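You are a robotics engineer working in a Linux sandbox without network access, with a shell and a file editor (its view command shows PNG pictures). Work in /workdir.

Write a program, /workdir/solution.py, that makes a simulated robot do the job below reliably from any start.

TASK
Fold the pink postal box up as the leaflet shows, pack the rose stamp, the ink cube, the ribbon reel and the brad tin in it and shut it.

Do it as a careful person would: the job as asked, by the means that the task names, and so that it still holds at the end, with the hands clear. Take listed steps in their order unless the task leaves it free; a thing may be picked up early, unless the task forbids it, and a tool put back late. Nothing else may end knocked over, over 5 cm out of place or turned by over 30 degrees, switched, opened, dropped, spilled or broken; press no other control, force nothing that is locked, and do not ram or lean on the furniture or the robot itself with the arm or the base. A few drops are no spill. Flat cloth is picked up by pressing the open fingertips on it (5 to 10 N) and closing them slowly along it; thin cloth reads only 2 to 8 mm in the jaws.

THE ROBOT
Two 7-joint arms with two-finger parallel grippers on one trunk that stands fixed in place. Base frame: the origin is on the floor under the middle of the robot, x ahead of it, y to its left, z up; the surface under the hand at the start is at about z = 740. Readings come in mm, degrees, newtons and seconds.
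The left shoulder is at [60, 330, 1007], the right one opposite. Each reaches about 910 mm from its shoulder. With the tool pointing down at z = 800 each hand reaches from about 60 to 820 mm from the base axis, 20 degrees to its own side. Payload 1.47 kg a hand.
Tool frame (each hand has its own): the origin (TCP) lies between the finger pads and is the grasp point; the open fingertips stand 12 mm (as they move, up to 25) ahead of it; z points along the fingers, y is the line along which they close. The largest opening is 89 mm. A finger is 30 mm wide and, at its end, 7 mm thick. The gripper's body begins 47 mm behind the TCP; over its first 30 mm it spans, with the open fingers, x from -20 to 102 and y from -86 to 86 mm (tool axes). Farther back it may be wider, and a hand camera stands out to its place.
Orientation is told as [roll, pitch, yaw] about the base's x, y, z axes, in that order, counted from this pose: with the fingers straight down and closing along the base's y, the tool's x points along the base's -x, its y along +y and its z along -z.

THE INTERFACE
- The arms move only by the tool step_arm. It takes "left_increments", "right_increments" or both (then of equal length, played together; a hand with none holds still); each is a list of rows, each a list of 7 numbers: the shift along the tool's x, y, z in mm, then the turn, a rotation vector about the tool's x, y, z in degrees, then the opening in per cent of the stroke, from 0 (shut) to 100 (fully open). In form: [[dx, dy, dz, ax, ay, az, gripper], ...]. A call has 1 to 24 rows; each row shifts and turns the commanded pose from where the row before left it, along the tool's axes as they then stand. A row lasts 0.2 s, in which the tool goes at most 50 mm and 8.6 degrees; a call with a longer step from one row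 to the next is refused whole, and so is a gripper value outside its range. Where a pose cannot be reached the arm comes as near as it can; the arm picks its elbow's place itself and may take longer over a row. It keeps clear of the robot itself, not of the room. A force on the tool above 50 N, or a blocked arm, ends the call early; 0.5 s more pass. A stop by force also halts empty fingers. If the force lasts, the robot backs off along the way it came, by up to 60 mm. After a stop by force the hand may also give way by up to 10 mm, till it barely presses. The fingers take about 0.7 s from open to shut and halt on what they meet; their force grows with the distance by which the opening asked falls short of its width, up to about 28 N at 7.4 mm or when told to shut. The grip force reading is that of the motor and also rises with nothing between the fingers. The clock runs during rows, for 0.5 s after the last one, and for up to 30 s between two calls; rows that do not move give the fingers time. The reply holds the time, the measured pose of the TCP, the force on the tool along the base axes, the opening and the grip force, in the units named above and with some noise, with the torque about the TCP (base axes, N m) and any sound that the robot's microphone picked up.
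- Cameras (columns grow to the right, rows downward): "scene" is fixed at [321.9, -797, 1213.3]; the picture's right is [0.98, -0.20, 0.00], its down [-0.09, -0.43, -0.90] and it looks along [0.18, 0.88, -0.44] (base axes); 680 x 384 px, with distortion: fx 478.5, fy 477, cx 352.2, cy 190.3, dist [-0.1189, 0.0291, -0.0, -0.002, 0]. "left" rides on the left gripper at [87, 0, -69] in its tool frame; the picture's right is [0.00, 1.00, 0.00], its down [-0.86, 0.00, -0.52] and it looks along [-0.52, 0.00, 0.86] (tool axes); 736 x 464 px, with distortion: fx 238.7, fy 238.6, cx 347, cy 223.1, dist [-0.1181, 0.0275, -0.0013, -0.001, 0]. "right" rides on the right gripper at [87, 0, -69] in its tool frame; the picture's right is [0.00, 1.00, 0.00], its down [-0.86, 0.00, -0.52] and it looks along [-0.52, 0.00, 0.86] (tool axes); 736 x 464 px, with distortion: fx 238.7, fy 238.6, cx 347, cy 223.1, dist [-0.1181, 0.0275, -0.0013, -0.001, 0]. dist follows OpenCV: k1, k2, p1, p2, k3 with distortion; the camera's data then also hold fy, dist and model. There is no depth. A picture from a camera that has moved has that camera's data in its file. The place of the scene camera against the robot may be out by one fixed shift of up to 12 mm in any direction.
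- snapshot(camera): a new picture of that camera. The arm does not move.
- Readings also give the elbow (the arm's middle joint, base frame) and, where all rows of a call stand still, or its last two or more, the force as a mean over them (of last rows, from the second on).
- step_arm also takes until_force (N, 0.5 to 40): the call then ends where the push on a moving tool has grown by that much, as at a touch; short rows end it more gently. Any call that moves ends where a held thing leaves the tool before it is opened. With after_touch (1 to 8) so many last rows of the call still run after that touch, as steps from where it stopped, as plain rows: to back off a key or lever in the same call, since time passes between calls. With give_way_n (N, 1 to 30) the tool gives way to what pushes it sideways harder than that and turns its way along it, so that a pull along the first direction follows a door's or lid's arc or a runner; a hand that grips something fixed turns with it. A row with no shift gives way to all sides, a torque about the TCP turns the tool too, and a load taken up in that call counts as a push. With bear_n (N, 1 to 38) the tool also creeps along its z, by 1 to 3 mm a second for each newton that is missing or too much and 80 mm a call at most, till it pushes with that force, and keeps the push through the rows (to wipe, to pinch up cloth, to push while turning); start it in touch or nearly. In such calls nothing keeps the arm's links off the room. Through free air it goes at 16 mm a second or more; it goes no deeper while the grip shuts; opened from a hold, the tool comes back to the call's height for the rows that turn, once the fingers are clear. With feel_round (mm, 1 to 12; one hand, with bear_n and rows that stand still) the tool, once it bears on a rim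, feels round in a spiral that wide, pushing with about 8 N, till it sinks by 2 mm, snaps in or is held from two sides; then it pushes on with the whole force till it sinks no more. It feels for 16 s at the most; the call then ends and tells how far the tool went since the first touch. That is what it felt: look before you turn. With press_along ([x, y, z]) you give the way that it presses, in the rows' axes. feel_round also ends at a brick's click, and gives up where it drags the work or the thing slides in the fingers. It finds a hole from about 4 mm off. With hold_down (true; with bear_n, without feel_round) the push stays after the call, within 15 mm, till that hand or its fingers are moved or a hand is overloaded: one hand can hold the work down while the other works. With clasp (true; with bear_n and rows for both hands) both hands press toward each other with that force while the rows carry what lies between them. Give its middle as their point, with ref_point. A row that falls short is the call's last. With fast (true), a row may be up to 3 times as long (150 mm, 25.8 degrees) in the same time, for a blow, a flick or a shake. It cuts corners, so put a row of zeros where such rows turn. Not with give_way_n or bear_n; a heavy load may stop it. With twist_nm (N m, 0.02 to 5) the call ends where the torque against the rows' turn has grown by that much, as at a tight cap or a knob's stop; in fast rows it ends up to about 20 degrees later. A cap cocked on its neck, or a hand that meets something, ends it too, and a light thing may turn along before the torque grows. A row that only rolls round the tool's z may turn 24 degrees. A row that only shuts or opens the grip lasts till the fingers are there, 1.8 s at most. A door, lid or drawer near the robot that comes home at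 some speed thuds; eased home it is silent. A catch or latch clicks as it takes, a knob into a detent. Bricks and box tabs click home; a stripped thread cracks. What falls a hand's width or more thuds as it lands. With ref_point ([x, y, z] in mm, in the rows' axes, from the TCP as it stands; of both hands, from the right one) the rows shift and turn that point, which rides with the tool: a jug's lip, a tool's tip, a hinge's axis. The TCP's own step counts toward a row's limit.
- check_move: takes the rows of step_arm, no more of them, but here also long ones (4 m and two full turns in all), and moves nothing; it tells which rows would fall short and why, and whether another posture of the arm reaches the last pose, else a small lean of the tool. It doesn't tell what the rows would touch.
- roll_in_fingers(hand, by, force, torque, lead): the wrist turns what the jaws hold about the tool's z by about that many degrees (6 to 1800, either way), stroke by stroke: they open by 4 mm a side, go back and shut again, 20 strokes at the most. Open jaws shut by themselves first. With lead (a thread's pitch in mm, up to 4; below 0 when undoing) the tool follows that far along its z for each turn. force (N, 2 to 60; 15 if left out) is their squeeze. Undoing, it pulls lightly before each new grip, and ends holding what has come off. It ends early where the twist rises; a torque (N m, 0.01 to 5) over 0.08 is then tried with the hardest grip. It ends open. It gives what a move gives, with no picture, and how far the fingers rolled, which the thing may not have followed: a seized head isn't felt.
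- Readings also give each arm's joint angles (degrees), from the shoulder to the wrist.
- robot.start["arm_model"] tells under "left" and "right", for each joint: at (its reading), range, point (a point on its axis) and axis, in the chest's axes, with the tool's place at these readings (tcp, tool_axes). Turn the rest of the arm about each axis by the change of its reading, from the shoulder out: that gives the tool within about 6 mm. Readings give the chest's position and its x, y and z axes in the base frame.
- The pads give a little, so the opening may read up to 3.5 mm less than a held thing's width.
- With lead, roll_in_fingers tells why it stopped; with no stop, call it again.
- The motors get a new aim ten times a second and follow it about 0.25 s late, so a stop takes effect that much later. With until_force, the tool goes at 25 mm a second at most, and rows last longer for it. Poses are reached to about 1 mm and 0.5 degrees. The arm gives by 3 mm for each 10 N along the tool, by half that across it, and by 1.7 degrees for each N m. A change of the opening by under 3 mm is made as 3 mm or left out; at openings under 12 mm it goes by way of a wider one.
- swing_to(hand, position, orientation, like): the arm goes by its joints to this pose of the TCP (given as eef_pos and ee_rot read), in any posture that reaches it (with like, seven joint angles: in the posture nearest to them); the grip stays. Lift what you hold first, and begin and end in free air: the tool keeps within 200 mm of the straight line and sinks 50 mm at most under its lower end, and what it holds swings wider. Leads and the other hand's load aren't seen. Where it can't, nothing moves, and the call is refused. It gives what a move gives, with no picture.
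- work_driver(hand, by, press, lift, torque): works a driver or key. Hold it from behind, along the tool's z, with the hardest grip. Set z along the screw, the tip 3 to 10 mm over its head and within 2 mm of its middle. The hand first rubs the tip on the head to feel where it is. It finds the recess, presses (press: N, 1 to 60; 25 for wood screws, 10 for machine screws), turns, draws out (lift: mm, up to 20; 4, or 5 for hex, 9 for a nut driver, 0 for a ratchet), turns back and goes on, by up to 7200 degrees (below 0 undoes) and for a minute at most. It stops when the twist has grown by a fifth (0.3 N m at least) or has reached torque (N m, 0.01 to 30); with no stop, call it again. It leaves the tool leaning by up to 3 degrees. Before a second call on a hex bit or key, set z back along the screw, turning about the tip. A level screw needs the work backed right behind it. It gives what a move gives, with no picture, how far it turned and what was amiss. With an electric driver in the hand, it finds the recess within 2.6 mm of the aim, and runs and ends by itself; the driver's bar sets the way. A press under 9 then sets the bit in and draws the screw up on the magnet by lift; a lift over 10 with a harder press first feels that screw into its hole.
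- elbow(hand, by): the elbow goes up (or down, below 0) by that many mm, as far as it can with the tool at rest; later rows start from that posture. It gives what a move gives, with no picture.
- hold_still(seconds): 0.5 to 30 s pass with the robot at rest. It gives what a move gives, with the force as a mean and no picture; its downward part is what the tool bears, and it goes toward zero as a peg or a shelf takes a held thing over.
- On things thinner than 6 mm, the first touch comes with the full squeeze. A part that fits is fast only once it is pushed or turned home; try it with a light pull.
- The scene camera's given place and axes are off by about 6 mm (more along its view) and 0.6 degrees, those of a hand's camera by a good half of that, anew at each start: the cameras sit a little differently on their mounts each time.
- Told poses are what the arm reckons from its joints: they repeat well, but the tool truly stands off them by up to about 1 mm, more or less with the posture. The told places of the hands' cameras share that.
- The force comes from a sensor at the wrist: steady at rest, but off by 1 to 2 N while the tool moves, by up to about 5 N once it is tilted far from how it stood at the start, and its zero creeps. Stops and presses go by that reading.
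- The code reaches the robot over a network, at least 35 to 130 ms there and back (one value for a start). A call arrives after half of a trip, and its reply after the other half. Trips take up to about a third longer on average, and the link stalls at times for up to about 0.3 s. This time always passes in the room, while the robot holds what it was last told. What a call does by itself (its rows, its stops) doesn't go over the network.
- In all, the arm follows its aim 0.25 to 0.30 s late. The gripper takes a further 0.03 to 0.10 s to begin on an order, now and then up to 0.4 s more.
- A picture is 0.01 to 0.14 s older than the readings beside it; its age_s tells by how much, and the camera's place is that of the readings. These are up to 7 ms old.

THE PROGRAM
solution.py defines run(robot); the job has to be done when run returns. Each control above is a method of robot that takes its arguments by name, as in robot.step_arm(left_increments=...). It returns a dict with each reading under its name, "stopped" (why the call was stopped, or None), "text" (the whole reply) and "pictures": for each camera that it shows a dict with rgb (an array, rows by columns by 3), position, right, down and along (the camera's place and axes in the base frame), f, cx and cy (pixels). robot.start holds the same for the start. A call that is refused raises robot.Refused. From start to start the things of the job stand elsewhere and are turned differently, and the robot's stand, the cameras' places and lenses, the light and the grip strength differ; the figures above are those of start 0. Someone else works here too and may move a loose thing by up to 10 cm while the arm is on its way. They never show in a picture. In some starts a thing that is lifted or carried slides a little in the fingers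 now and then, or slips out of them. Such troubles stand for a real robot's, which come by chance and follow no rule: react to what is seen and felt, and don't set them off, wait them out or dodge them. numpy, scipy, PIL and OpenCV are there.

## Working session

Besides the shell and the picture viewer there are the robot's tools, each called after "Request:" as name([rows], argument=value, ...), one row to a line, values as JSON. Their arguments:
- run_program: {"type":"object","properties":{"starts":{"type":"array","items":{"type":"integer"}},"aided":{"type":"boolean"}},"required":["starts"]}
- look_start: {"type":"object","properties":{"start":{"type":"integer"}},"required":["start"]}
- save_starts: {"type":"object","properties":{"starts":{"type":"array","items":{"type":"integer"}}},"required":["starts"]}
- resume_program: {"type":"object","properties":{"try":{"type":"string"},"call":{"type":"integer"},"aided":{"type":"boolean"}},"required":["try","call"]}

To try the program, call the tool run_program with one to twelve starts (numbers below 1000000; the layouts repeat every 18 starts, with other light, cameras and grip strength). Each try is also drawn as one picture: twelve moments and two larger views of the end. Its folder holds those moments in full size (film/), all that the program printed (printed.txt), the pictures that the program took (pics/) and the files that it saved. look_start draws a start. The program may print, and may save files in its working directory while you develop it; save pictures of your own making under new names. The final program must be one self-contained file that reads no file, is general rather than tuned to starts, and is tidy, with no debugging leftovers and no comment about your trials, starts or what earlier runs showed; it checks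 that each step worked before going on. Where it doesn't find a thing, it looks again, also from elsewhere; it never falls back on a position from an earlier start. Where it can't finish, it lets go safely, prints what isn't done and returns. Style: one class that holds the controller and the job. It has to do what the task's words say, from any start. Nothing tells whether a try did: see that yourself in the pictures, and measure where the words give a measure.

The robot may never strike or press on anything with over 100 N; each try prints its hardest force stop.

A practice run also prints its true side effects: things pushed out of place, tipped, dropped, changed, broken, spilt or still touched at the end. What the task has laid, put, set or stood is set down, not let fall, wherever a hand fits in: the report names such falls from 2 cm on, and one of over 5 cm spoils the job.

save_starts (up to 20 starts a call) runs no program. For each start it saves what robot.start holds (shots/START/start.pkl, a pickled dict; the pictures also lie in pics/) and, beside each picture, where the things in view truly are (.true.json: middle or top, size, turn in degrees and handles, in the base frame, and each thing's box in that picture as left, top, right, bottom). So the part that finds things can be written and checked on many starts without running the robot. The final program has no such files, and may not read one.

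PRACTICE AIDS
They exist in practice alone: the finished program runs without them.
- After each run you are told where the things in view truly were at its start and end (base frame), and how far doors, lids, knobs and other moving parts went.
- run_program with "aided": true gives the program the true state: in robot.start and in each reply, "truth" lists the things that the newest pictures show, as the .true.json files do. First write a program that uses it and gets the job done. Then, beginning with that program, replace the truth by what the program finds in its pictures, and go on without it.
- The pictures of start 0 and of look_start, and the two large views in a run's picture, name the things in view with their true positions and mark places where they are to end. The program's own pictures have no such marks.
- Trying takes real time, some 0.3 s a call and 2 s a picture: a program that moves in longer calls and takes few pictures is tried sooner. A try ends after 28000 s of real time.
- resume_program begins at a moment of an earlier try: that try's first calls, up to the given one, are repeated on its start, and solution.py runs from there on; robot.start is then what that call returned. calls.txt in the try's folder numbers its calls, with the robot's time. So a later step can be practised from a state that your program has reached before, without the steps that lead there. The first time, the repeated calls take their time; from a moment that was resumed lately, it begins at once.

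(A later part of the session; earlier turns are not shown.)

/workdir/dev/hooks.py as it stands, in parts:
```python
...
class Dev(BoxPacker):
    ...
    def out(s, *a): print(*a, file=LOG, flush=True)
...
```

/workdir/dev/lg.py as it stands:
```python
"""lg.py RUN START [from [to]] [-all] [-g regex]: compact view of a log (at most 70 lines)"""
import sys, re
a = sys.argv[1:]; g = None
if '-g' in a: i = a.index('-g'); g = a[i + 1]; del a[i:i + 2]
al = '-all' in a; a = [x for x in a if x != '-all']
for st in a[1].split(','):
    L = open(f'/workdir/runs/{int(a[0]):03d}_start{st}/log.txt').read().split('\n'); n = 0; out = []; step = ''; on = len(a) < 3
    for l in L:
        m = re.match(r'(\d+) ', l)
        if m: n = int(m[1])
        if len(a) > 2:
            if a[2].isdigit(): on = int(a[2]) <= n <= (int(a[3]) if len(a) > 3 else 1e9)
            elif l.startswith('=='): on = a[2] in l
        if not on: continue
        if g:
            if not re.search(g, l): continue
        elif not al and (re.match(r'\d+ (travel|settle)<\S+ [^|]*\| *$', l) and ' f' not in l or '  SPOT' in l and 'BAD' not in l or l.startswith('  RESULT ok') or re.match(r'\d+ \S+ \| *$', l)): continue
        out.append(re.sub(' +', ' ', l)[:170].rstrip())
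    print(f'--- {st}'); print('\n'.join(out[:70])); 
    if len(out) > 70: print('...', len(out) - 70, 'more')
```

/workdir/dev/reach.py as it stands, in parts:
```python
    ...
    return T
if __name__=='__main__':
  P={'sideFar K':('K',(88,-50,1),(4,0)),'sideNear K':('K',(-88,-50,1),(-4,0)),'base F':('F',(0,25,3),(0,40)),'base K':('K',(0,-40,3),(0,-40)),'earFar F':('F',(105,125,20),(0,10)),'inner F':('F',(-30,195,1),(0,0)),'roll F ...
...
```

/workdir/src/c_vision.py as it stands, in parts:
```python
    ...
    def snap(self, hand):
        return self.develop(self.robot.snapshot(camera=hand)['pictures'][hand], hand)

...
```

Request:
run_program(starts=[17,2,9,3], aided=true)

```text
start 17: the program ran to its end; ended at 584 s after 360 calls; force stops 0; side effects: none; picture: runs/062_start17/film.png
truly, at the start (base frame, mm): pink postal box middle [414.0, 24.0, 741.0], turned -171.0 degrees; rose stamp middle [601.0, -68.0, 750.0], turned 28.0 degrees; pink postal box inside top [415.0, 23.0, 743.0], turned -171.0 degrees; ink cube middle [623.0, 87.0, 750.0], turned 8.0 degrees; ribbon reel middle [641.0, -158.0, 750.0], turned 55.0 degrees; brad tin middle [613.0, -347.0, 750.0], turned 116.0 degrees; pink postal box lid flap middle [464.0, -278.0, 741.0], turned to 0.0 degrees (shut 90.0, open 0.0); pink postal box lid middle [448.0, -182.0, 741.0], turned to 0.0 degrees (shut 90.0, open 0.0); pink postal box right lid wing middle [353.0, -201.0, 741.0], turned to 0.0 degrees (shut 90.0, open 0.0); pink postal box front wall middle [397.0, 130.0, 741.0], turned to -0.0 degrees (shut 90.0, open 0.0); pink postal box wall top middle [393.0, 159.0, 741.0], turned to -0.0 degrees (shut 90.0, open 0.0); pink postal box inner wall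 middle [388.0, 187.0, 741.0], turned to -0.0 degrees (shut 90.0, open 0.0); pink postal box left lid wing middle [544.0, -170.0, 741.0], turned to 0.0 degrees (shut 90.0, open 0.0); pink postal box right front ear middle [292.0, 113.0, 741.0], turned to -0.0 degrees (shut 90.0, open 0.0); pink postal box back wall middle [432.0, -82.0, 741.0], turned to -0.0 degrees (shut 90.0, open 0.0); pink postal box left front ear middle [503.0, 148.0, 741.0], turned to -0.0 degrees (shut 90.0, open 0.0)
truly, at the end (base frame, mm): pink postal box middle [409.0, 32.0, 741.0], turned 179.0 degrees; rose stamp middle [637.0, -57.0, 750.0], turned 25.0 degrees; pink postal box inside top [409.0, 30.0, 743.0], turned 179.0 degrees; ink cube middle [623.0, 87.0, 750.0], turned 8.0 degrees; ribbon reel middle [641.0, -158.0, 750.0], turned 55.0 degrees; brad tin middle [613.0, -347.0, 750.0], turned 116.0 degrees; pink postal box left lid wing middle [484.0, -150.0, 830.0], turned to 90.2 degrees (shut 90.0, open 0.0); pink postal box lid flap middle [406.0, -242.0, 855.0], turned to -25.5 degrees (shut 90.0, open 0.0); pink postal box lid middle [407.0, -157.0, 811.0], turned to -1.4 degrees (shut 90.0, open 0.0); postal box leaflet middle [805.0, -122.0, 873.0], turned -87.0 degrees; pink postal box wall top middle [409.0, 110.0, 793.0], turned to 74.1 degrees (shut 90.0, open 0.0); pink postal box left side middle [489.0, 31.0, 767.0], turned to 91.4 degrees (shut 90.0, open 0.0); pink postal box left back ear middle [460.0, -47.0, 766.0], turned to 89.6 degrees (shut 90.0, open 0.0); pink postal box inner wall middle [409.0, 106.0, 769.0], turned to 104.8 degrees (shut 90.0, open 0.0); pink postal box front wall middle [409.0, 113.0, 767.0], turned to 89.7 degrees (shut 90.0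, open 0.0); pink postal box back wall middle [408.0, -71.0, 756.0], turned to 33.9 degrees (shut 90.0, open 0.0)
truly, parts that move: pink postal box lid flap turns from 90 (shut) to 0 (open) degrees: 0 at the start, -47.7 to 2.4 on the way, -25.5 at the end; pink postal box lid turns from 90 (shut) to 0 (open) degrees: 0 at the start, -2.4 to 10.3 on the way, -1.4 at the end; pink postal box right lid wing turns from 90 (shut) to 0 (open) degrees: 0 at the start, 0 to 0.1 on the way, 0.1 at the end; pink postal box front wall turns from 90 (shut) to 0 (open) degrees: -0 at the start, -0.2 to 90.6 on the way, 89.7 at the end; pink postal box wall top turns from 90 (shut) to 0 (open) degrees: -0 at the start, -0 to 81.6 on the way, 74.1 at the end; pink postal box inner wall turns from 90 (shut) to 0 (open) degrees: -0 at the start, -0 to 138.3 on the way, 104.8 at the end; pink postal box left lid wing turns from 90 (shut) to 0 (open) degrees: 0 at the start, 0 to 153.5 on the way, 90.2 at the end; pink postal box right front ear turns from 90 (shut) to 0 (open) degrees: -0 at the start, -65.2 to 157.5 on the way, 89.6 at the end
fold the far side wall [87-146] ['no', 'ok']
fold the near wing [277-360] ['!stopped in row 1 (right hand): the arm was blocked (forearm on somethi', '!stopped in row 2 (right hand): the arm was blocked (forearm on somethi', '!stopped in row 1 (right hand): the arm was blocked (forearm on somethi']
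end 360 calls 583 s fw90 wt74 iw105 bw34 lid-1 fl-26 N91 Nbe89 Nfe90 F91 Fw90 Fbe90 Ffe90

start 2: the program ran to its end; ended at 690 s after 434 calls; force stops 0; side effects: none; picture: runs/062_start2/film.png
truly, at the start (base frame, mm): pink postal box middle [513.0, 88.0, 741.0], turned 131.0 degrees; rose stamp middle [665.0, -80.0, 750.0], turned -15.0 degrees; pink postal box inside top [511.0, 87.0, 743.0], turned 131.0 degrees; ink cube middle [741.0, -27.0, 750.0], turned 69.0 degrees; ribbon reel middle [673.0, -290.0, 750.0], turned 68.0 degrees; brad tin middle [750.0, -93.0, 750.0], turned -173.0 degrees; pink postal box left lid wing middle [416.0, -124.0, 741.0], turned to 0.0 degrees (shut 90.0, open 0.0); pink postal box right side middle [442.0, 169.0, 741.0], turned to 0.0 degrees (shut 90.0, open 0.0); pink postal box left back ear middle [502.0, -62.0, 741.0], turned to 0.0 degrees (shut 90.0, open 0.0); pink postal box right back ear middle [362.0, 99.0, 741.0], turned to 0.0 degrees (shut 90.0, open 0.0); pink postal box lid flap middle [281.0, -113.0, 741.0], turned to -0.0 degrees (shut 90.0, open 0.0); pink postal box lid middle [355.0, -49.0, 741.0], turned to -0.0 degrees (shut 90.0, open 0.0); pink postal box right front ear middle [523.0, 240.0, 741.0], turned to -0.0 degrees (shut 90.0, open 0.0); pink postal box back wall middle [432.0, 18.0, 741.0], turned to -0.0 degrees (shut 90.0, open 0.0); pink postal box front wall middle [593.0, 159.0, 741.0], turned to -0.0 degrees (shut 90.0, open 0.0); pink postal box wall top middle [615.0, 178.0, 741.0], turned to 0.0 degrees (shut 90.0, open 0.0)
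truly, at the end (base frame, mm): pink postal box middle [436.0, 19.0, 741.0], turned 180.0 degrees; brad tin middle [470.0, 47.0, 753.0], turned -173.0 degrees; pink postal box lid flap middle [437.0, 87.0, 813.0], turned to 89.7 degrees (shut 90.0, open 0.0); pink postal box left lid wing middle [513.0, 15.0, 795.0], turned to 89.6 degrees (shut 90.0, open 0.0); pink postal box wall top middle [437.0, 97.0, 793.0], turned to 90.5 degrees (shut 90.0, open 0.0); pink postal box lid middle [436.0, 7.0, 813.0], turned to 78.4 degrees (shut 90.0, open 0.0); pink postal box left side middle [517.0, 18.0, 767.0], turned to 91.4 degrees (shut 90.0, open 0.0); pink postal box front wall middle [437.0, 101.0, 767.0], turned to 89.4 degrees (shut 90.0, open 0.0); pink postal box inner wall middle [437.0, 93.0, 767.0], turned to 88.7 degrees (shut 90.0, open 0.0); pink postal box back wall middle [435.0, -65.0, 767.0], turned to 86.0 degrees (shut 90.0, open 0.0); pink postal box right back ear middle [383.0, -59.0, 767.0], turned to 89.4 degrees (shut 90.0, open 0.0); pink postal box right lid wing middle [359.0, 17.0, 795.0], turned to 89.1 degrees (shut 90.0, open 0.0); pink postal box right side middle [355.0, 19.0, 767.0], turned to 90.3 degrees (shut 90.0, open 0.0); feed table middle [554.0, 430.0, 765.0], turned -90.0 degrees; postal box leaflet middle [918.0, -5.0, 873.0], turned -87.0 degrees; bridge plate middle [654.0, 460.0, 755.0], turned -90.0 degrees
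truly, parts that move: pink postal box left lid wing turns from 90 (shut) to 0 (open) degrees: 0 at the start, -0.1 to 151.8 on the way, 89.6 at the end; pink postal box right side turns from 90 (shut) to 0 (open) degrees: 0 at the start, 0 to 155.9 on the way, 90.3 at the end; pink postal box left back ear turns from 90 (shut) to 0 (open) degrees: 0 at the start, -73.9 to 156.3 on the way, 89.5 at the end; pink postal box right back ear turns from 90 (shut) to 0 (open) degrees: 0 at the start, -62.1 to 156 on the way, 89.4 at the end; pink postal box lid flap turns from 90 (shut) to 0 (open) degrees: -0 at the start, -47.4 to 113.4 on the way, 89.7 at the end; pink postal box lid turns from 90 (shut) to 0 (open) degrees: -0 at the start, -4.2 to 78.5 on the way, 78.4 at the end; pink postal box right front ear turns from 90 (shut) to 0 (open) degrees: -0 at the start, -62.2 to 158.5 on the way, 89.6 at the end; pink postal box back wall turns from 90 (shut) to 0 (open) degrees: -0 at the start, -1.2 to 90.5 on the way, 86 at the end
pack the brad tin [330-363] ['!the ribbon reel is not seen in the box', 'ok']
shut the lid [363-434] ['no', '!the lid jams', '!the lid jams']
end 434 calls 690 s fw89 wt90 iw89 bw86 lid78 fl90 N90 Nw89 Nbe89 Nfe90 F91 Fw90 Fbe90 Ffe90

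start 9: the program ran to its end; ended at 642 s after 425 calls; force stops 0; side effects: none; picture: runs/062_start9/film.png
truly, at the start (base frame, mm): pink postal box middle [536.0, -225.0, 741.0], turned 162.0 degrees; rose stamp middle [497.0, 16.0, 750.0], turned -9.0 degrees; pink postal box inside top [535.0, -227.0, 743.0], turned 162.0 degrees; ink cube middle [700.0, 32.0, 750.0], turned 23.0 degrees; ribbon reel middle [712.0, -56.0, 750.0], turned 144.0 degrees; brad tin middle [767.0, -320.0, 750.0], turned 82.0 degrees; pink postal box right back ear middle [401.0, -295.0, 741.0], turned to 0.0 degrees (shut 90.0, open 0.0); pink postal box right side middle [433.0, -193.0, 741.0], turned to -0.0 degrees (shut 90.0, open 0.0); pink postal box right front ear middle [466.0, -90.0, 741.0], turned to -0.0 degrees (shut 90.0, open 0.0); pink postal box back wall middle [503.0, -328.0, 741.0], turned to -0.0 degrees (shut 90.0, open 0.0); pink postal box right lid wing middle [379.0, -398.0, 741.0], turned to 0.0 degrees (shut 90.0, open 0.0); pink postal box lid middle [472.0, -425.0, 741.0], turned to -0.0 degrees (shut 90.0, open 0.0); pink postal box inner wall middle [586.0, -69.0, 741.0], turned to -0.0 degrees (shut 90.0, open 0.0); pink postal box front wall middle [568.0, -123.0, 741.0], turned to -0.0 degrees (shut 90.0, open 0.0); pink postal box wall top middle [577.0, -96.0, 741.0], turned to -0.0 degrees (shut 90.0, open 0.0); pink postal box left back ear middle [605.0, -360.0, 741.0], turned to 0.0 degrees (shut 90.0, open 0.0)
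truly, at the end (base frame, mm): pink postal box middle [434.0, 43.0, 741.0], turned -179.0 degrees; pink postal box wall top middle [433.0, 121.0, 793.0], turned to 89.5 degrees (shut 90.0, open 0.0); pink postal box lid flap middle [433.0, 113.0, 772.0], turned to 87.5 degrees (shut 90.0, open 0.0); pink postal box front wall middle [433.0, 125.0, 767.0], turned to 89.4 degrees (shut 90.0, open 0.0); pink postal box inner wall middle [433.0, 117.0, 767.0], turned to 89.7 degrees (shut 90.0, open 0.0); pink postal box back wall middle [436.0, -40.0, 767.0], turned to 87.5 degrees (shut 90.0, open 0.0); pink postal box lid middle [434.0, 36.0, 793.0], turned to 92.2 degrees (shut 90.0, open 0.0); pink postal box left lid wing middle [512.0, 41.0, 773.0], turned to 88.9 degrees (shut 90.0, open 0.0); pink postal box left side middle [515.0, 44.0, 767.0], turned to 91.4 degrees (shut 90.0, open 0.0); pink postal box right lid wing middle [357.0, 37.0, 773.0], turned to 88.7 degrees (shut 90.0, open 0.0); pink postal box right side middle [353.0, 41.0, 767.0], turned to 90.6 degrees (shut 90.0, open 0.0); feed table middle [554.0, 380.0, 765.0], turned -90.0 degrees; crank middle [449.0, 415.0, 750.0], turned 0.0 degrees; bridge plate middle [654.0, 410.0, 755.0], turned -90.0 degrees; feed table middle [554.0, 510.0, 765.0], turned -90.0 degrees; thumb nut middle [439.0, 550.0, 747.0], turned -90.0 degrees
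truly, parts that move: pink postal box right back ear turns from 90 (shut) to 0 (open) degrees: 0 at the start, -63.7 to 158.5 on the way, 89.5 at the end; pink postal box right side turns from 90 (shut) to 0 (open) degrees: -0 at the start, -0 to 156.4 on the way, 90.6 at the end; pink postal box right front ear turns from 90 (shut) to 0 (open) degrees: -0 at the start, -63.8 to 158.1 on the way, 89.6 at the end; pink postal box back wall turns from 90 (shut) to 0 (open) degrees: -0 at the start, -1.3 to 90.5 on the way, 87.5 at the end; pink postal box right lid wing turns from 90 (shut) to 0 (open) degrees: 0 at the start, -0.3 to 152.7 on the way, 88.7 at the end; pink postal box lid turns from 90 (shut) to 0 (open) degrees: -0 at the start, -3.1 to 92.2 on the way, 92.2 at the end; pink postal box inner wall turns from 90 (shut) to 0 (open) degrees: -0 at the start, -0 to 139.7 on the way, 89.7 at the end; pink postal box front wall turns from 90 (shut) to 0 (open) degrees: -0 at the start, -0.2 to 90.6 on the way, 89.4 at the end
pack the brad tin [352-387] ['!the ribbon reel is not seen in the box', 'ok']
shut the lid [387-425] ['no', 'ok']
The box is folded, packed and shut.
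end 425 calls 642 s fw89 wt90 iw90 bw88 lid92 fl88 N91 Nw89 Nbe90 Nfe90 F91 Fw89 Fbe90 Ffe90

start 3: the program ran to its end; ended at 667 s after 411 calls; force stops 0; side effects: none; picture: runs/062_start3/film.png
truly, at the start (base frame, mm): pink postal box middle [470.0, -68.0, 741.0], turned 4.0 degrees; rose stamp middle [642.0, 53.0, 750.0], turned -157.0 degrees; pink postal box inside top [470.0, -66.0, 743.0], turned 4.0 degrees; ink cube middle [654.0, -149.0, 750.0], turned 173.0 degrees; ribbon reel middle [643.0, -89.0, 750.0], turned 174.0 degrees; brad tin middle [644.0, -270.0, 750.0], turned -132.0 degrees; pink postal box right lid wing middle [551.0, 151.0, 741.0], turned to 0.0 degrees (shut 90.0, open 0.0); pink postal box right back ear middle [569.0, 47.0, 741.0], turned to 0.0 degrees (shut 90.0, open 0.0); pink postal box back wall middle [462.0, 39.0, 741.0], turned to -0.0 degrees (shut 90.0, open 0.0); pink postal box lid middle [455.0, 141.0, 741.0], turned to 0.0 degrees (shut 90.0, open 0.0); pink postal box inner wall middle [483.0, -232.0, 741.0], turned to 0.0 degrees (shut 90.0, open 0.0); pink postal box right side middle [577.0, -60.0, 741.0], turned to -0.0 degrees (shut 90.0, open 0.0); pink postal box lid flap middle [447.0, 238.0, 741.0], turned to 0.0 degrees (shut 90.0, open 0.0); pink postal box wall top middle [481.0, -204.0, 741.0], turned to -0.0 degrees (shut 90.0, open 0.0); pink postal box left lid wing middle [358.0, 137.0, 741.0], turned to 0.0 degrees (shut 90.0, open 0.0); pink postal box left front ear middle [372.0, -183.0, 741.0], turned to -0.0 degrees (shut 90.0, open 0.0)
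truly, at the end (base frame, mm): pink postal box middle [407.0, -74.0, 741.0], turned 6.0 degrees; pink postal box wall top middle [415.0, -152.0, 793.0], turned to 79.3 degrees (shut 90.0, open 0.0); pink postal box front wall middle [415.0, -155.0, 767.0], turned to 89.6 degrees (shut 90.0, open 0.0); pink postal box lid flap middle [414.0, -144.0, 771.0], turned to 87.1 degrees (shut 90.0, open 0.0); pink postal box inner wall middle [414.0, -148.0, 769.0], turned to 99.8 degrees (shut 90.0, open 0.0); pink postal box back wall middle [398.0, 9.0, 767.0], turned to 87.5 degrees (shut 90.0, open 0.0); pink postal box lid middle [406.0, -67.0, 792.0], turned to 92.6 degrees (shut 90.0, open 0.0); pink postal box right lid wing middle [483.0, -62.0, 773.0], turned to 89.4 degrees (shut 90.0, open 0.0); pink postal box right side middle [487.0, -65.0, 767.0], turned to 91.4 degrees (shut 90.0, open 0.0); pink postal box left lid wing middle [329.0, -78.0, 773.0], turned to 89.1 degrees (shut 90.0, open 0.0); pink postal box left side middle [326.0, -82.0, 767.0], turned to 91.0 degrees (shut 90.0, open 0.0); feed table middle [454.0, 430.0, 765.0], turned -90.0 degrees; postal box leaflet middle [796.0, -23.0, 873.0], turned -92.0 degrees; crank middle [349.0, 465.0, 750.0], turned 0.0 degrees; bridge plate middle [554.0, 460.0, 755.0], turned -90.0 degrees
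truly, parts that move: pink postal box right lid wing turns from 90 (shut) to 0 (open) degrees: 0 at the start, -0.4 to 152.6 on the way, 89.4 at the end; pink postal box right back ear turns from 90 (shut) to 0 (open) degrees: 0 at the start, -74.3 to 155.5 on the way, 89.5 at the end; pink postal box back wall turns from 90 (shut) to 0 (open) degrees: -0 at the start, -1.4 to 90.5 on the way, 87.5 at the end; pink postal box lid turns from 90 (shut) to 0 (open) degrees: 0 at the start, -3 to 92.6 on the way, 92.6 at the end; pink postal box inner wall turns from 90 (shut) to 0 (open) degrees: 0 at the start, 0 to 137.9 on the way, 99.8 at the end; pink postal box right side turns from 90 (shut) to 0 (open) degrees: -0 at the start, -0 to 159.7 on the way, 91.4 at the end; pink postal box lid flap turns from 90 (shut) to 0 (open) degrees: 0 at the start, -47.5 to 113.9 on the way, 87.1 at the end; pink postal box wall top turns from 90 (shut) to 0 (open) degrees: -0 at the start, -0 to 86.3 on the way, 79.3 at the end
fold the near wing [259-300] ['!the left hand fell short of its aim', 'ok']
The box is folded, packed and shut.
end 411 calls 667 s fw90 wt79 iw100 bw88 lid93 fl87 N91 Nw89 Nbe90 Nfe90 F91 Fw89 Fbe90 Ffe90
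```

```bash
cd /workdir; python3 dev/lg.py 62 17 277 292 -all | head -24; grep -n "^27[5-9] \|^28[0-3] " runs/062_start17/joints.txt | cut -d' ' -f1,4-; python3 dev/lg.py 62 3 259 270 | head -14; grep "^26[0-5] " runs/062_start3/joints.txt | cut -d' ' -f1,4-;  grep -A9 "near wing" runs/062_start9/log.txt | head -1; for s in 2 9; do n=$(grep "== fold the near wing" runs/062_start$s/log.txt | awk '{print $NF}'); awk -v n=$n '$1>n && $1<n+11' runs/062_start$s/joints.txt | cut -d' ' -f1,3,11-; done
```

```text
--- 17
278 hold_front:991 F-1.1,79.5,19.2 f-2,-0,5 g10 K-2.8,-328.4,229.5 |
279 travel<fold_wing:1222 F-2.1,79.0,19.4 f-1,-1,3 g10 K-110.8,-313.8,166.8 g50 |
280 travel<fold_wing:1222 F-2.3,79.0,19.3 f0,-1,2 g10 K-120.4,-312.5,161.2 g50 |
281 travel<fold_wing:1222 F-2.2,79.0,19.3 f-2,-0,4 g10 |
282 fold_wing:1223 F-2.1,79.2,19.4 g10 K-121.0,-314.4,158.2 g50 | STOP in row 1 (right hand): the arm was blocked (forearm on something outside
 SNAG stopped in row 1 (right hand): the arm was blocked (forearm on something outside); the commanded pose is now the measured one
 BACKOFF
283 grip<back_off:1327 K-121.0,-323.2,164.1 g89 |
284 withdraw<back_off:1328 K-121.6,-398.0,215.5 g89 | bw35
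285 let_go:998 |
286 grip<let_go:999 F-2.2,78.1,19.6 g32 | wt78
287 withdraw<let_go:1000 F-1.8,78.0,119.2 g32 |
288 travel<park:373 F-38.5,363.4,265.4 |
289 travel<park:373 |
290 travel<park:373 K-30.4,-431.5,260.2 |
291 travel<park:373 K-22.6,-435.5,265.4 |
292 travel<park:373 |
224:275 [95, 19, -61, 140, 31, 34, 8] [-150, 30, 142, 140, 13, 67, -8]
225:278 [95, 19, -61, 140, 31, 34, 8] [-150, 30, 142, 140, 13, 67, -8]
226:279 [96, 20, -62, 140, 32, 35, 8] [-140, 87, 100, 161, -27, 72, -152]
227:280 [96, 20, -62, 140, 32, 35, 8] [-142, 95, 96, 162, -33, 77, -163]
228:281 [96, 20, -62, 140, 32, 35, 8] [-142, 95, 96, 162, -33, 77, -163]
229:282 [96, 20, -62, 140, 32, 35, 8] [-142, 100, 95, 161, -36, 80, -159]
230:283 [96, 20, -62, 140, 32, 35, 8] [-142, 100, 95, 161, -36, 80, -159]
--- 3
260 hold_front:991 F-0.3,78.6,19.8 f0,-1,4 g10 K0.6,-332.3,230.9 |
261 travel<fold_wing:1222 F-1.6,79.2,19.4 f-0,0,4 g10 K-101.2,-318.3,168.9 g50 | @408,-65,6,0
 LIMIT left [-143.1, 117.5, 94.4, 168.1, -47.6, 86.3, -111.7]
 SHORT left [-110.3 -336. 175.2] [-101.2 -336.5 182.6] [-143.1, 117.5, 94.4, 168.1, -47.6, 86.3, -111.7]
 TEXT left hand out of reach, approached as far as the arm can: row 23 (row 23: the arm would meet the robot's body; short by 6.0 mm and 7.0 degrees) / left joints allow
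 SNAG the left hand fell short of its aim
 BACKOFF
262 grip<back_off:1327 F-1.8,79.2,19.3 f1,0,3 g10 K-101.3,-326.7,175.2 g89 |
263 withdraw<back_off:1328 F-1.6,79.1,19.2 f-2,1,6 g10 K-101.0,-398.7,229.5 g89 | bw34
264 let_go:998 F-1.7,79.1,19.4 f0,0,2 g10 |
265 grip<let_go:999 F-1.6,79.1,19.6 g32 | wt82
266 withdraw<let_go:1000 F-2.6,79.8,118.7 g32 |
260 [-149, 40, 145, 147, 8, 64, 4] [88, 14, -58, 143, 24, 31, 4]
261 [-143, 118, 94, 168, -48, 86, -112] [89, 14, -59, 143, 24, 31, 4]
262 [-143, 118, 94, 168, -48, 86, -112] [89, 14, -59, 143, 24, 31, 4]
263 [-145, 100, 112, 157, -24, 87, -126] [89, 14, -59, 143, 24, 31, 4]
264 [-145, 100, 112, 157, -25, 87, -126] [89, 14, -59, 143, 24, 31, 4]
265 [-145, 100, 112, 157, -25, 87, -126] [89, 14, -59, 143, 24, 32, 4]
== fold the near wing call 270
247 hold_front:991 [-131, 28, 123, 131, 7, 68, -6]
248 travel<fold_wing:1222 [-131, 94, 96, 152, -35, 77, -148]
249 travel<fold_wing:1222 [-134, 100, 93, 152, -37, 80, -161]
250 travel<fold_wing:1222 [-134, 100, 93, 152, -37, 80, -161]
251 fold_wing:1223 [-128, 97, 77, 163, -54, 62, -156]
252 grip<fold_wing:1224 [-128, 97, 77, 163, -54, 62, -157]
253 fold_wing:1226 [-104, 61, 86, 153, -8, 39, -31]
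254 wait<fold_wing:1227 [-104, 61, 86, 153, -8, 39, -31]
255 fold_wing:1228 [-113, 76, 89, 159, -30, 44, -75]
256 grip<fold_wing:1229 [-113, 76, 89, 159, -30, 44, -75]
271 hold_front:991 [-137, 26, 128, 132, 11, 67, -9]
272 travel<fold_wing:1222 [-131, 88, 98, 153, -30, 73, -151]
273 travel<fold_wing:1222 [-133, 93, 95, 154, -33, 76, -164]
274 travel<fold_wing:1222 [-133, 93, 95, 154, -33, 76, -164]
275 fold_wing:1223 [-125, 89, 80, 164, -49, 55, -159]
276 grip<fold_wing:1224 [-125, 89, 79, 164, -49, 55, -159]
277 fold_wing:1226 [-103, 53, 90, 154, 4, 37, -38]
278 wait<fold_wing:1227 [-103, 53, 90, 154, 4, 37, -38]
279 fold_wing:1228 [-112, 68, 93, 161, -19, 40, -81]
280 grip<fold_wing:1229 [-112, 68, 93, 161, -19, 40, -81]
```

```bash
cd /workdir; python3 dev/lg.py 62 2 363 405; python3 dev/lg.py 62 9 shut | head -48
```

```text
--- 2
 LOOK 367 cover 0.91 cpu 0.4 err [ 1.2 -1.1 0.2] Nfe83(-7) F97(+6) fw84(-5) bw30 lid-4(-3)
 OVERRIDE front
 OVERRIDE near front ear
 OVERRIDE far
368 shut:1293 F0.1,88.8,34.6 K-0.5,-261.6,55.2 |
369 shut:1295 K0.1,-63.1,104.6 f-0,-2,2 | bw90 lid19 @435,14,-1,0
370 shut:1298 F-0.1,88.8,34.6 f-0,2,-0 K-0.6,-74.2,72.7 f-1,-2,0 g82 | lid26
371 press:1286 K0.0,-53.8,60.8 f-1,-2,1 g75 | lid61
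372 shut:1300 F-1.1,96.4,113.5 K-0.4,-54.3,60.7 g75 | lid59 @435,21,-1,0
373 shut:1301 F-0.0,70.2,91.6 f0,3,1 K-0.3,-54.3,60.8 f-0,-2,1 g75 | iw89 bw84 lid67 fl108
374 press:1286 F-0.9,74.5,59.1 f0,3,-0 K-0.8,-51.4,54.6 f-1,-2,2 g73 | bw86 lid78 Fbe90 @435,14,0,0
375 shut:1306 F-0.4,103.9,105.7 | fl90 @435,17,0,0
376 shut:1307 K0.4,-45.2,56.7 f-0,-0,5 g68 | @435,22,0,0 STOP touch
377 wait<shut:1308 K0.4,-45.6,56.9 f-1,-1,5 g70 |
378 shut:1309 K-0.5,-93.1,124.3 g68 |
 LOOK 382 cover 0.93 cpu 0.7 err [ 0.8 -1.1 -0.1] bw74(-12) lid85(+7)
 OVERRIDE back
 OVERRIDE lid
 RESULT no
 LOOK 386 cover 0.95 cpu 0.4 err [ 1.6 -1.4 0.1] fw84(-5) bw87 Fw93(+3)
 OVERRIDE front
387 shut:1293 F-0.5,87.7,34.2 K-0.1,-247.3,87.2 |
388 shut:1295 K-0.1,-61.7,104.1 |
389 shut:1298 K-0.8,-72.8,72.0 g82 |
390 press:1286 K-0.8,-53.2,59.3 g74 |
391 shut:1300 F0.2,97.4,113.5 | @435,24,0,0
392 shut:1301 F-0.1,68.9,91.2 f0,2,1 |
393 press:1286 F0.0,71.4,81.7 f-0,4,2 K-0.6,-53.8,57.1 f-0,-3,-0 g72 | @436,22,0,0 STOP touch
 SNAG the lid jams
 BACKOFF
394 grip<back_off:1327 F-0.5,70.8,81.2 K-1.0,-55.6,61.8 g89 | @436,20,0,0
395 withdraw<back_off:1328 K-0.3,-100.3,139.0 g89 |
396 withdraw<back_off:1328 F-1.3,103.3,163.7 |
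--- 9
== shut the lid call 387
 LOOK 391 cover 0.92 cpu 0.4 err [ 0.1 -0.7 -0.2] Nfe84(-5) fw83(-7) bw27
 OVERRIDE front
 OVERRIDE near front ear
392 shut:1293 F-0.7,88.2,34.6 K0.3,-265.2,45.8 |
393 shut:1295 K-0.0,-62.9,104.3 f1,-2,2 | bw90 lid20
394 shut:1298 F-0.2,89.3,34.2 f-0,3,-1 K-1.1,-74.9,72.6 f1,-2,1 g82 | iw89 lid24 @434,21,1,6
395 press:1286 F-0.5,88.7,34.8 f-0,3,1 K-0.8,-54.5,60.6 f-0,-2,2 g76 | lid49 @434,24,1,0
396 shut:1300 F-0.9,98.5,112.6 f-0,3,0 K-0.2,-54.7,61.4 f-0,-2,4 g75 | fl69 @434,43,1,0
397 shut:1301 F-1.0,68.2,91.4 f0,3,0 | lid47 fl120
398 press:1286 F-1.1,73.7,59.9 f0,3,0 K0.0,-51.1,56.4 f-0,0,6 g75 | bw84 lid67 fl111 Nbe89 @434,36,1,0
399 shut:1306 F-2.0,102.5,105.5 K-0.4,-52.4,54.6 f1,-1,2 g74 | bw90 lid62 fl68
400 shut:1307 K-1.0,-49.3,47.6 f-1,-0,4 g70 | lid83 fl56 @434,40,1,0
402 shut:1309 K-1.2,-98.3,114.6 g68 | bw84 lid67 fl60
403 travel<shut:1311 F14.5,149.7,170.1 f-0,2,0 K14.3,-150.4,170.1 | bw47 lid45
 LOOK 406 cover 0.82 cpu 1.6 err [-1. -0.6 0.4] bw47(+0) lid44(-0) fl103(+43)
 OVERRIDE flap
 RESULT no
407 travel<shut:1290 F-0.3,164.7,104.3 f0,-2,-0 K0.8,-370.1,128.0 |
 LOOK 410 cover 0.96 cpu 0.4 err [ 0.5 -1.2 0. ] bw47
411 shut:1293 F-0.1,88.3,34.6 K0.0,-246.6,87.6 |
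412 shut:1295 K1.5,-63.2,107.4 f-1,-4,7 | bw64 lid59
413 shut:1298 F0.8,89.8,34.6 f1,3,0 K1.4,-75.5,76.0 f-1,-5,6 g84 | Nbe92 @434,43,1,0
414 press:1286 F-0.1,88.3,34.6 K0.5,-53.1,60.3 g74 | bw87 lid68 @434,40,1,0
415 shut:1300 F0.1,96.7,113.2 |
416 shut:1301 F0.8,69.7,92.1 f-1,4,1 K0.7,-54.0,60.3 f0,-3,0 g74 | bw85 lid70 fl94 Nbe89
417 press:1286 F0.4,74.8,60.6 f1,4,1 K0.7,-51.6,53.5 f-1,-3,1 g71 | bw86 lid81 fl106
418 shut:1306 F-0.3,103.1,105.8 K0.7,-51.0,54.1 g73 | fl92 @434,42,1,0
419 shut:1307 K0.1,-50.0,46.5 g70 | lid92 fl88
421 shut:1309 K-0.4,-97.5,116.2 g70 |
422 travel<shut:1311 F15.8,150.2,169.9 f-1,2,0 K15.7,-150.3,170.5 |
 LOOK 425 cover 0.94 cpu 0.7 err [-0.1 -0.3 0.2] iw87(-3) bw88(+0) lid88(-4)
```

```bash
cd /workdir; ls runs/062_start9/film runs/062_start9/pics | tr '\n' ' ' | cut -c1-300; echo; ls runs/062_start9/pics | tail -22 | tr '\n' ' '; echo; python3 dev/lg.py 62 9 380 391 -g '@|SPOT|SNAG'; python3 dev/lg.py 62 2 330 363 -g '@|SPOT|SNAG' | cut -c1-130;  n=$(grep "== fold the far wing" runs/062_start17/log.txt | awk '{print $NF}'); awk -v n=$n '$1>n && $1<n+11' runs/062_start17/joints.txt | cut -d' ' -f1,3,11-; cat dev/off.py | head -30 | cut -c1-200
```

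```text
runs/062_start9/film: 00_0s.png 01_31s.png 02_70s.png 03_92s.png 04_116s.png 05_146s.png 06_210s.png 07_263s.png 08_328s.png 09_408s.png 10_563s.png 11_642s.png  runs/062_start9/pics: 000_left.json 000_left.png 000_right.json 000_right.png 000_scene.json 000_scene.png 005_left.json 005_left.png 006_

428_right.json 428_right.png 432_left.json 432_left.png 433_right.json 433_right.png 436_left.json 436_left.png 437_right.json 437_right.png 452_left.json 452_left.png 453_right.json 453_right.png 456_left.json 456_left.png 457_right.json 457_right.png 472_left.json 472_left.png 473_right.json 473_right.png 
--- 9
 SPOT 387 ribbon reel [397. 48. 0.] [402.0, 44.0, 753.0] 147.0 tilt 0 BAD
--- 2
 SPOT 333 brad tin [749.5 -94.5 0. ] [750.0, -93.0, 750.0] -173.0 tilt 0
 SPOT 348 rose stamp [399.6 -25.5 31.5] [403.0, -22.0, 753.0] 30.0 tilt 0
 SPOT 348 ink cube [470.1 -25.5 0. ] [471.0, -24.0, 753.0] 90.0 tilt 0
 SPOT 348 ribbon reel None [402.0, 43.0, 753.0] 83.0 tilt 0 BAD
 SNAG the ribbon reel is not seen in the box
 SPOT 363 ribbon reel [400. 42. 0.] [402.0, 43.0, 753.0] 83.0 tilt 0
264 hold_front:991 [34, -32, -45, 142, 9, 64, -8]
265 travel<fold_wing:1222 [38, 25, -64, 118, 67, 93, -50]
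266 travel<fold_wing:1222 [38, 25, -64, 118, 67, 93, -50]
267 fold_wing:1223 [45, 29, -56, 123, 78, 83, -53]
268 grip<fold_wing:1224 [45, 29, -56, 123, 78, 83, -53]
269 fold_wing:1226 [-91, 51, 87, 147, 5, 33, -160]
270 wait<fold_wing:1227 [-91, 51, 88, 147, 5, 33, -160]
271 fold_wing:1228 [-82, 36, 85, 138, 29, 39, -111]
272 grip<fold_wing:1229 [-82, 36, 85, 138, 29, 39, -110]
273 fold_wing:1230 [-103, 34, 95, 132, 23, 58, -107]
"""offline helpers: build the class from src without a robot"""
import sys, glob, json, pickle, numpy as np, cv2
np.set_printoptions(suppress=True, precision=2, linewidth=220)
sys.path.insert(0, '/workdir/dev')
from reach import lay
def source():
    fs = sorted(glob.glob('/workdir/src/[a-z]_*.py'))
    return ''.join(open(f).read() for f in fs)
ns = {}
src = source()
if 'class ' not in src: src = src.replace("PANELS = cut_pattern()\n\n\n", "PANELS = cut_pattern()\nclass BoxPacker:\n    pass\n")
exec(compile(src, 'job', 'exec'), ns); globals().update({k: v for k, v in ns.items() if not k.startswith('__')})
def blank(mirror=1):
    b = BoxPacker.__new__(BoxPacker); b.mirror = mirror; b.angles = dict.fromkeys(PANELS, 0.); b.mounts = {h: np.zeros(6) for h in HANDS}
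    b.whites = {}; b.edges = {n: b.panel_edges(n) for n in PANELS}; return b
PIV = {'right side': (-81.5, 0), 'left side': (81.5, 0), 'front wall': (0, 81.5), 'wall top': (0, 132.6), 'inner wall': (0, 139.4), 'back wall': (0, -81.5), 'lid': (0, -132.6), 'lid flap': (0, -285.5)
def true_place(T):
    """least squares pose (unmirrored yaw) from the flat blank's rounded pivots"""
    P = np.array([(0, 0)] + [p for n, p in PIV.items() if 'pink postal box ' + n in T]); Q = np.array([T['pink postal box']['centre'][:2]] + [T['pink postal box ' + n]['pivot'][:2] for n in PIV if 'pi
    p, q = P - P.mean(0), Q - Q.mean(0); a = np.arctan2((p[:, 0] * q[:, 1] - p[:, 1] * q[:, 0]).sum(), (p * q).sum())
    return np.array([*(Q.mean(0) - turn(Z, np.degrees(a))[:2, :2] @ P.mean(0)), np.degrees(a)])
def overlay(b, v, reach=3, scale=1):
    im = cv2.resize(v['rgb'][:, :, ::-1], None, fx=scale, fy=scale, interpolation=cv2.INTER_CUBIC).copy()
    P = lambda p: tuple(int(round((c + .5) * scale - .5)) for c in p)
    for p in b.borders(v)[2]: cv2.circle(im, P(p), scale // 2, (255, 0, 0), -1)
    for p in b.match(v, reach)[2]: cv2.circle(im, P(p), scale // 2, (0, 255, 0), -1)
    return im
def pic(b, prefix):
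    c = json.load(open(prefix + '.json')); c = {k: (np.array(v) if isinstance(v, list) else v) for k, v in c.items()}
    c['rgb'] = cv2.imread(prefix + '.png')[:, :, ::-1].copy(); return b.develop(c, prefix.split('_')[-1])
```

```bash
cd /workdir; cat > dev/pv.py <<'E'
"""pv.py out.png RUN:START:CALL[:x0,y0,x1,y1] ... : montage of the program's pictures by call number"""
import sys, glob, cv2, numpy as np
def files(d):
    ns = [int(l.split()[0]) for l in open(d + '/calls.txt') if 'snapshot' in l]
    fs = [f for f in sorted(glob.glob(d + '/pics/*.png'), key=lambda f: int(f.split('/')[-1].split('_')[0])) if not f.split('/')[-1].startswith('000')]
    return dict(zip(ns[-len(fs):], fs))
if __name__ == '__main__':
    ims = []
    for a in sys.argv[2:]:
        p = a.split(':'); im = cv2.imread(files(f'/workdir/runs/{int(p[0]):03d}_start{p[1]}')[int(p[2])])
        if len(p) > 3: x0, y0, x1, y1 = map(int, p[3].split(',')); im = im[y0:y1, x0:x1]
        im = cv2.resize(im, (600, 380), interpolation=cv2.INTER_CUBIC); cv2.putText(im, ':'.join(p[:3]), (5, 18), 0, .6, (0, 255, 255), 1); ims.append(im)
    if len(ims) > 1:
        ims += [ims[0] * 0] * (len(ims) % 2); ims = [np.vstack([np.hstack(ims[i:i + 2]) for i in range(0, len(ims), 2)])]
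    cv2.imwrite(sys.argv[1], ims[0])
E
python3 dev/pv.py /tmp/a.png 62:2:348:150,0,600,285 62:2:381:100,0,620,330 62:9:405:100,0,620,330 62:9:424:100,0,620,330
```

```text
(no output)
```

View /tmp/a.png

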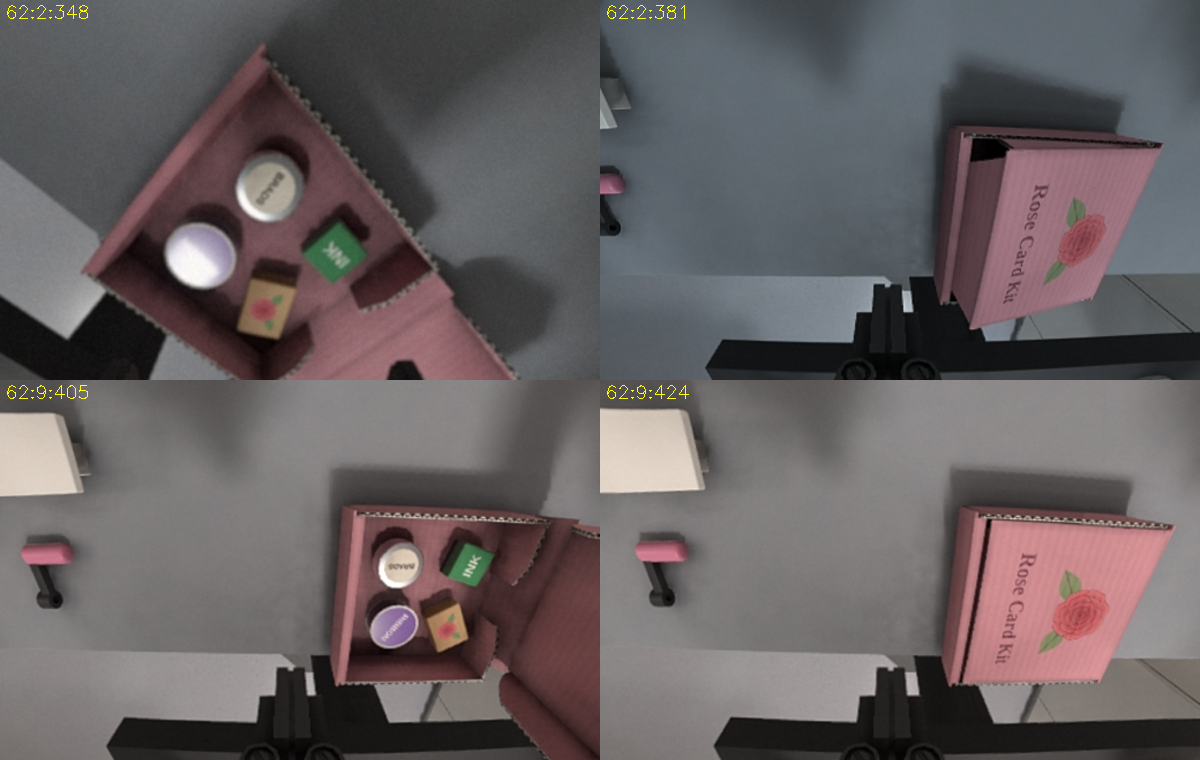

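```bash
cd /workdir; python3 dev/lg.py 62 9 200 395 -g '@' | cut -c1-120 | tail -14; python3 dev/lg.py 62 3 shut; for s in 2 3 9 17; do python3 dev/lg.py 62 $s roll | tail -n 16 | head -13 | cut -c1-130; done
```

```text
--- 9
242 travel<raise_back:1196 F-1.0,79.6,20.8 f0,0,10 g10 K-0.1,-365.1,70.5 | @441,23,-1,0
246 raise_back:1198 F-0.0,83.6,21.4 g10 K-2.1,-364.1,70.3 | @441,24,-1,14
247 raise_back:1199 F0.3,84.9,21.2 f-0,2,0 g10 K1.1,-303.8,19.1 f0,-3,0 | @441,26,-1,13
248 raise_back:1200 F0.3,78.7,21.3 g10 K1.0,-302.3,19.5 | lid7 @441,22,0,0
257 hold_front:991 F-0.9,79.5,20.3 f0,1,6 g10 K-1.4,-348.1,210.6 | @439,21,0,0
271 hold_front:991 F-1.7,79.5,19.6 f-0,0,7 g10 | @436,21,0,0
286 hold_front:991 F-2.3,80.0,18.7 f1,-0,6 g10 K0.8,-330.4,230.7 | @433,23,0,0
394 shut:1298 F-0.2,89.3,34.2 f-0,3,-1 K-1.1,-74.9,72.6 f1,-2,1 g82 | iw89 lid24 @434,21,1,6
395 press:1286 F-0.5,88.7,34.8 f-0,3,1 K-0.8,-54.5,60.6 f-0,-2,2 g76 | lid49 @434,24,1,0
--- 3
== shut the lid call 391
 LOOK 395 cover 0.86 cpu 0.4 err [ 0.5 -1.6 0.4] Nfe84(-5) fw82(-8) iw96(-4) bw31 lid-4(-3)
 OVERRIDE front
 OVERRIDE inner
 OVERRIDE near front ear
396 shut:1293 F-0.4,88.5,35.1 K-0.9,-260.1,57.3 |
397 shut:1295 K-0.8,-62.5,104.0 f-0,-2,1 | bw90 lid20 @406,-71,6,0
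398 shut:1298 F-0.5,88.3,35.4 f0,2,-0 K-1.3,-75.0,71.7 f-0,-3,-0 g82 | lid26
399 press:1286 K-1.4,-53.9,60.3 f0,-2,1 g74 | lid62
400 shut:1300 F-0.1,96.9,114.7 K-1.5,-53.5,60.5 g74 | @406,-76,6,0
401 shut:1301 F-0.8,69.1,91.4 f0,3,1 K-1.5,-53.8,60.7 f-1,-2,2 g74 | bw84 lid69 fl102 @406,-74,6,0
402 press:1286 F-1.1,74.1,59.6 f0,4,0 K-0.9,-52.2,53.8 f-1,-3,2 g72 | bw86 lid80 fl105 Nbe90 @405,-70,6,0
403 shut:1306 F-1.4,103.6,106.2 K-0.6,-51.6,53.9 f-0,-1,2 g72 | fl93 STOP in row 2 (left hand): the held thing left the tool; the commanded pose i
404 shut:1306 | @406,-73,6,0
405 shut:1307 K-0.0,-49.9,46.0 g69 | lid93 fl87
407 shut:1309 K0.6,-97.5,115.4 g69 |
 LOOK 411 cover 0.95 cpu 0.7 err [-1.2 -0.9 -0.2] iw96(-4) bw88(+0) lid93(-0)

190 roll_front:1161 F29.3,81.0,15.0 f-4,5,6 g11 |
191 roll_front:1164 F29.7,78.3,21.5 f1,2,-0 g12 | @439,20,-4,1
192 roll_front:1158 K-58.3,73.4,52.1 f0,-3,29 |
193 roll_front:1161 F29.6,78.3,21.4 f-3,4,6 g12 |
194 roll_front:1161 F29.8,78.4,20.6 f-3,5,10 g12 |
195 roll_front:1161 F30.9,78.2,18.3 f-2,4,10 g12 |
196 roll_front:1164 F29.8,77.9,22.3 f2,2,-0 g12 |
197 roll_front:1158 K-58.3,73.2,52.0 f0,-4,32 |
198 roll_front:1161 F29.8,78.1,22.2 f-2,3,5 g12 |
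199 roll_front:1161 F29.8,77.9,22.1 f-4,4,12 g12 |
200 roll_front:1161 F30.7,78.0,19.8 f-3,4,13 g12 |
201 roll_front:1164 F30.4,77.8,24.0 g12 K-58.6,72.7,49.5 f2,-3,28 | wt95 iw86 click, click
203 roll_front:1166 F29.9,77.5,23.7 f-0,0,2 g10 K-58.2,0.2,109.2 | @443,17,-1,0
206 roll_front:1155 F31.6,74.6,30.1 f-1,-2,9 g16 K-57.9,74.8,57.7 f1,-1,15 | wt31 iw132
207 roll_front:1155 F31.8,75.8,28.9 f-2,-1,9 g14 K-57.7,74.5,57.2 f0,-1,21 | wt38 iw129
208 roll_front:1155 F31.6,78.4,25.1 f2,0,4 g9 K-58.1,73.1,54.7 f1,-3,24 | wt68 iw112
209 roll_front:1158 F31.4,78.9,24.9 g10 K-58.2,73.0,55.1 f-0,-1,2 | STOP in row 1 (right hand): the held thing left the tool; the 
210 roll_front:1158 F31.4,78.8,24.9 f-0,2,4 g9 | wt65 iw115
211 roll_front:1158 F31.2,79.4,24.3 f1,2,2 g10 K-58.1,74.2,54.3 f-1,-4,29 | wt70 iw110 @412,-60,6,1
212 roll_front:1161 F31.3,79.3,22.0 f1,3,5 g10 |
213 roll_front:1161 F31.3,79.3,17.9 f-0,3,5 g10 |
214 roll_front:1161 F31.2,79.1,14.6 f0,2,4 g10 K-58.1,73.6,52.8 f-0,-3,27 | wt84 iw96 click, click
215 wait<roll_front:1165 | wt86 iw94
216 roll_front:1166 K-58.5,0.6,109.5 |
217 travel<roll_front:1168 F30.3,77.8,14.0 f-0,0,3 g10 K0.4,-129.7,169.5 | @411,-58,6,0
219 grip<roll_front:1169 F30.4,77.9,13.2 g32 |
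214 roll_front:1155 F30.7,79.3,23.6 g9 K-58.3,73.0,54.7 f-0,-1,2 | wt63 iw116 STOP in row 2 (left hand): the held thing left the t
215 roll_front:1155 F30.6,79.7,23.2 f-1,2,2 g10 K-58.3,73.8,53.7 f0,-4,25 | wt68 iw112
216 roll_front:1158 K-58.3,73.7,53.6 f-1,-4,27 | Nfe90
217 roll_front:1161 F31.1,79.2,20.9 f-1,2,4 g10 | wt70 iw109
218 roll_front:1161 F31.6,79.2,18.0 f0,2,4 g10 |
219 roll_front:1161 F31.4,79.1,15.3 f0,2,4 g10 |
220 roll_front:1164 F29.9,79.1,22.7 f0,2,0 g10 K-58.3,72.6,52.4 f-0,-2,3 | wt86 iw94 click, click STOP in row 5 (left hand): the h
221 roll_front:1164 F29.9,79.7,22.8 g10 | STOP in row 1 (left hand): the held thing left the tool; the commanded pose i
222 roll_front:1164 K-58.6,73.8,51.8 f1,-3,24 |
223 roll_front:1164 F29.7,79.6,22.7 f1,2,0 g10 |
224 roll_front:1158 F29.6,79.4,22.7 g10 K-59.0,73.0,51.4 f-1,-2,3 | wt94 iw86 STOP in row 2 (left hand): the held thing left the t
225 roll_front:1158 K-59.1,73.4,50.9 f1,-2,27 |
227 roll_front:1166 F29.6,79.5,22.7 g10 K-58.0,0.3,108.9 |
224 roll_front:1158 F29.6,79.1,21.5 f0,2,0 g10 K-57.8,73.1,53.4 f-1,-2,2 | wt67 iw113 STOP in row 2 (left hand): the held thing le
225 roll_front:1158 K-58.1,73.8,52.6 f1,-4,26 | wt69 iw111
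226 roll_front:1161 F29.7,79.1,21.0 f-2,4,4 g10 |
227 roll_front:1161 F30.7,79.2,18.4 f0,4,5 g10 | wt71 iw109
228 roll_front:1161 F31.1,79.0,15.3 f-0,2,0 g10 K-58.1,73.1,52.9 f-1,-2,2 | STOP in row 2 (left hand): the held thing left the too
229 roll_front:1161 K-58.3,74.2,52.4 f-0,-4,26 |
230 roll_front:1161 F31.1,79.2,15.2 f1,3,3 g10 |
231 roll_front:1164 F30.0,78.6,22.6 f2,2,-2 g10 | @409,40,-4,1
232 roll_front:1158 K-58.6,73.5,51.3 f1,-2,27 | wt82 iw99 click, click
233 wait<roll_front:1165 F29.7,78.7,22.8 f0,2,-1 g10 |
234 roll_front:1166 F29.8,78.3,24.2 g10 K-57.3,1.3,109.3 | @412,39,-2,0
237 grip<roll_front:1169 F30.0,78.3,23.3 g32 | wt80
238 roll_front:1170 F30.1,77.5,91.0 g32 |
```

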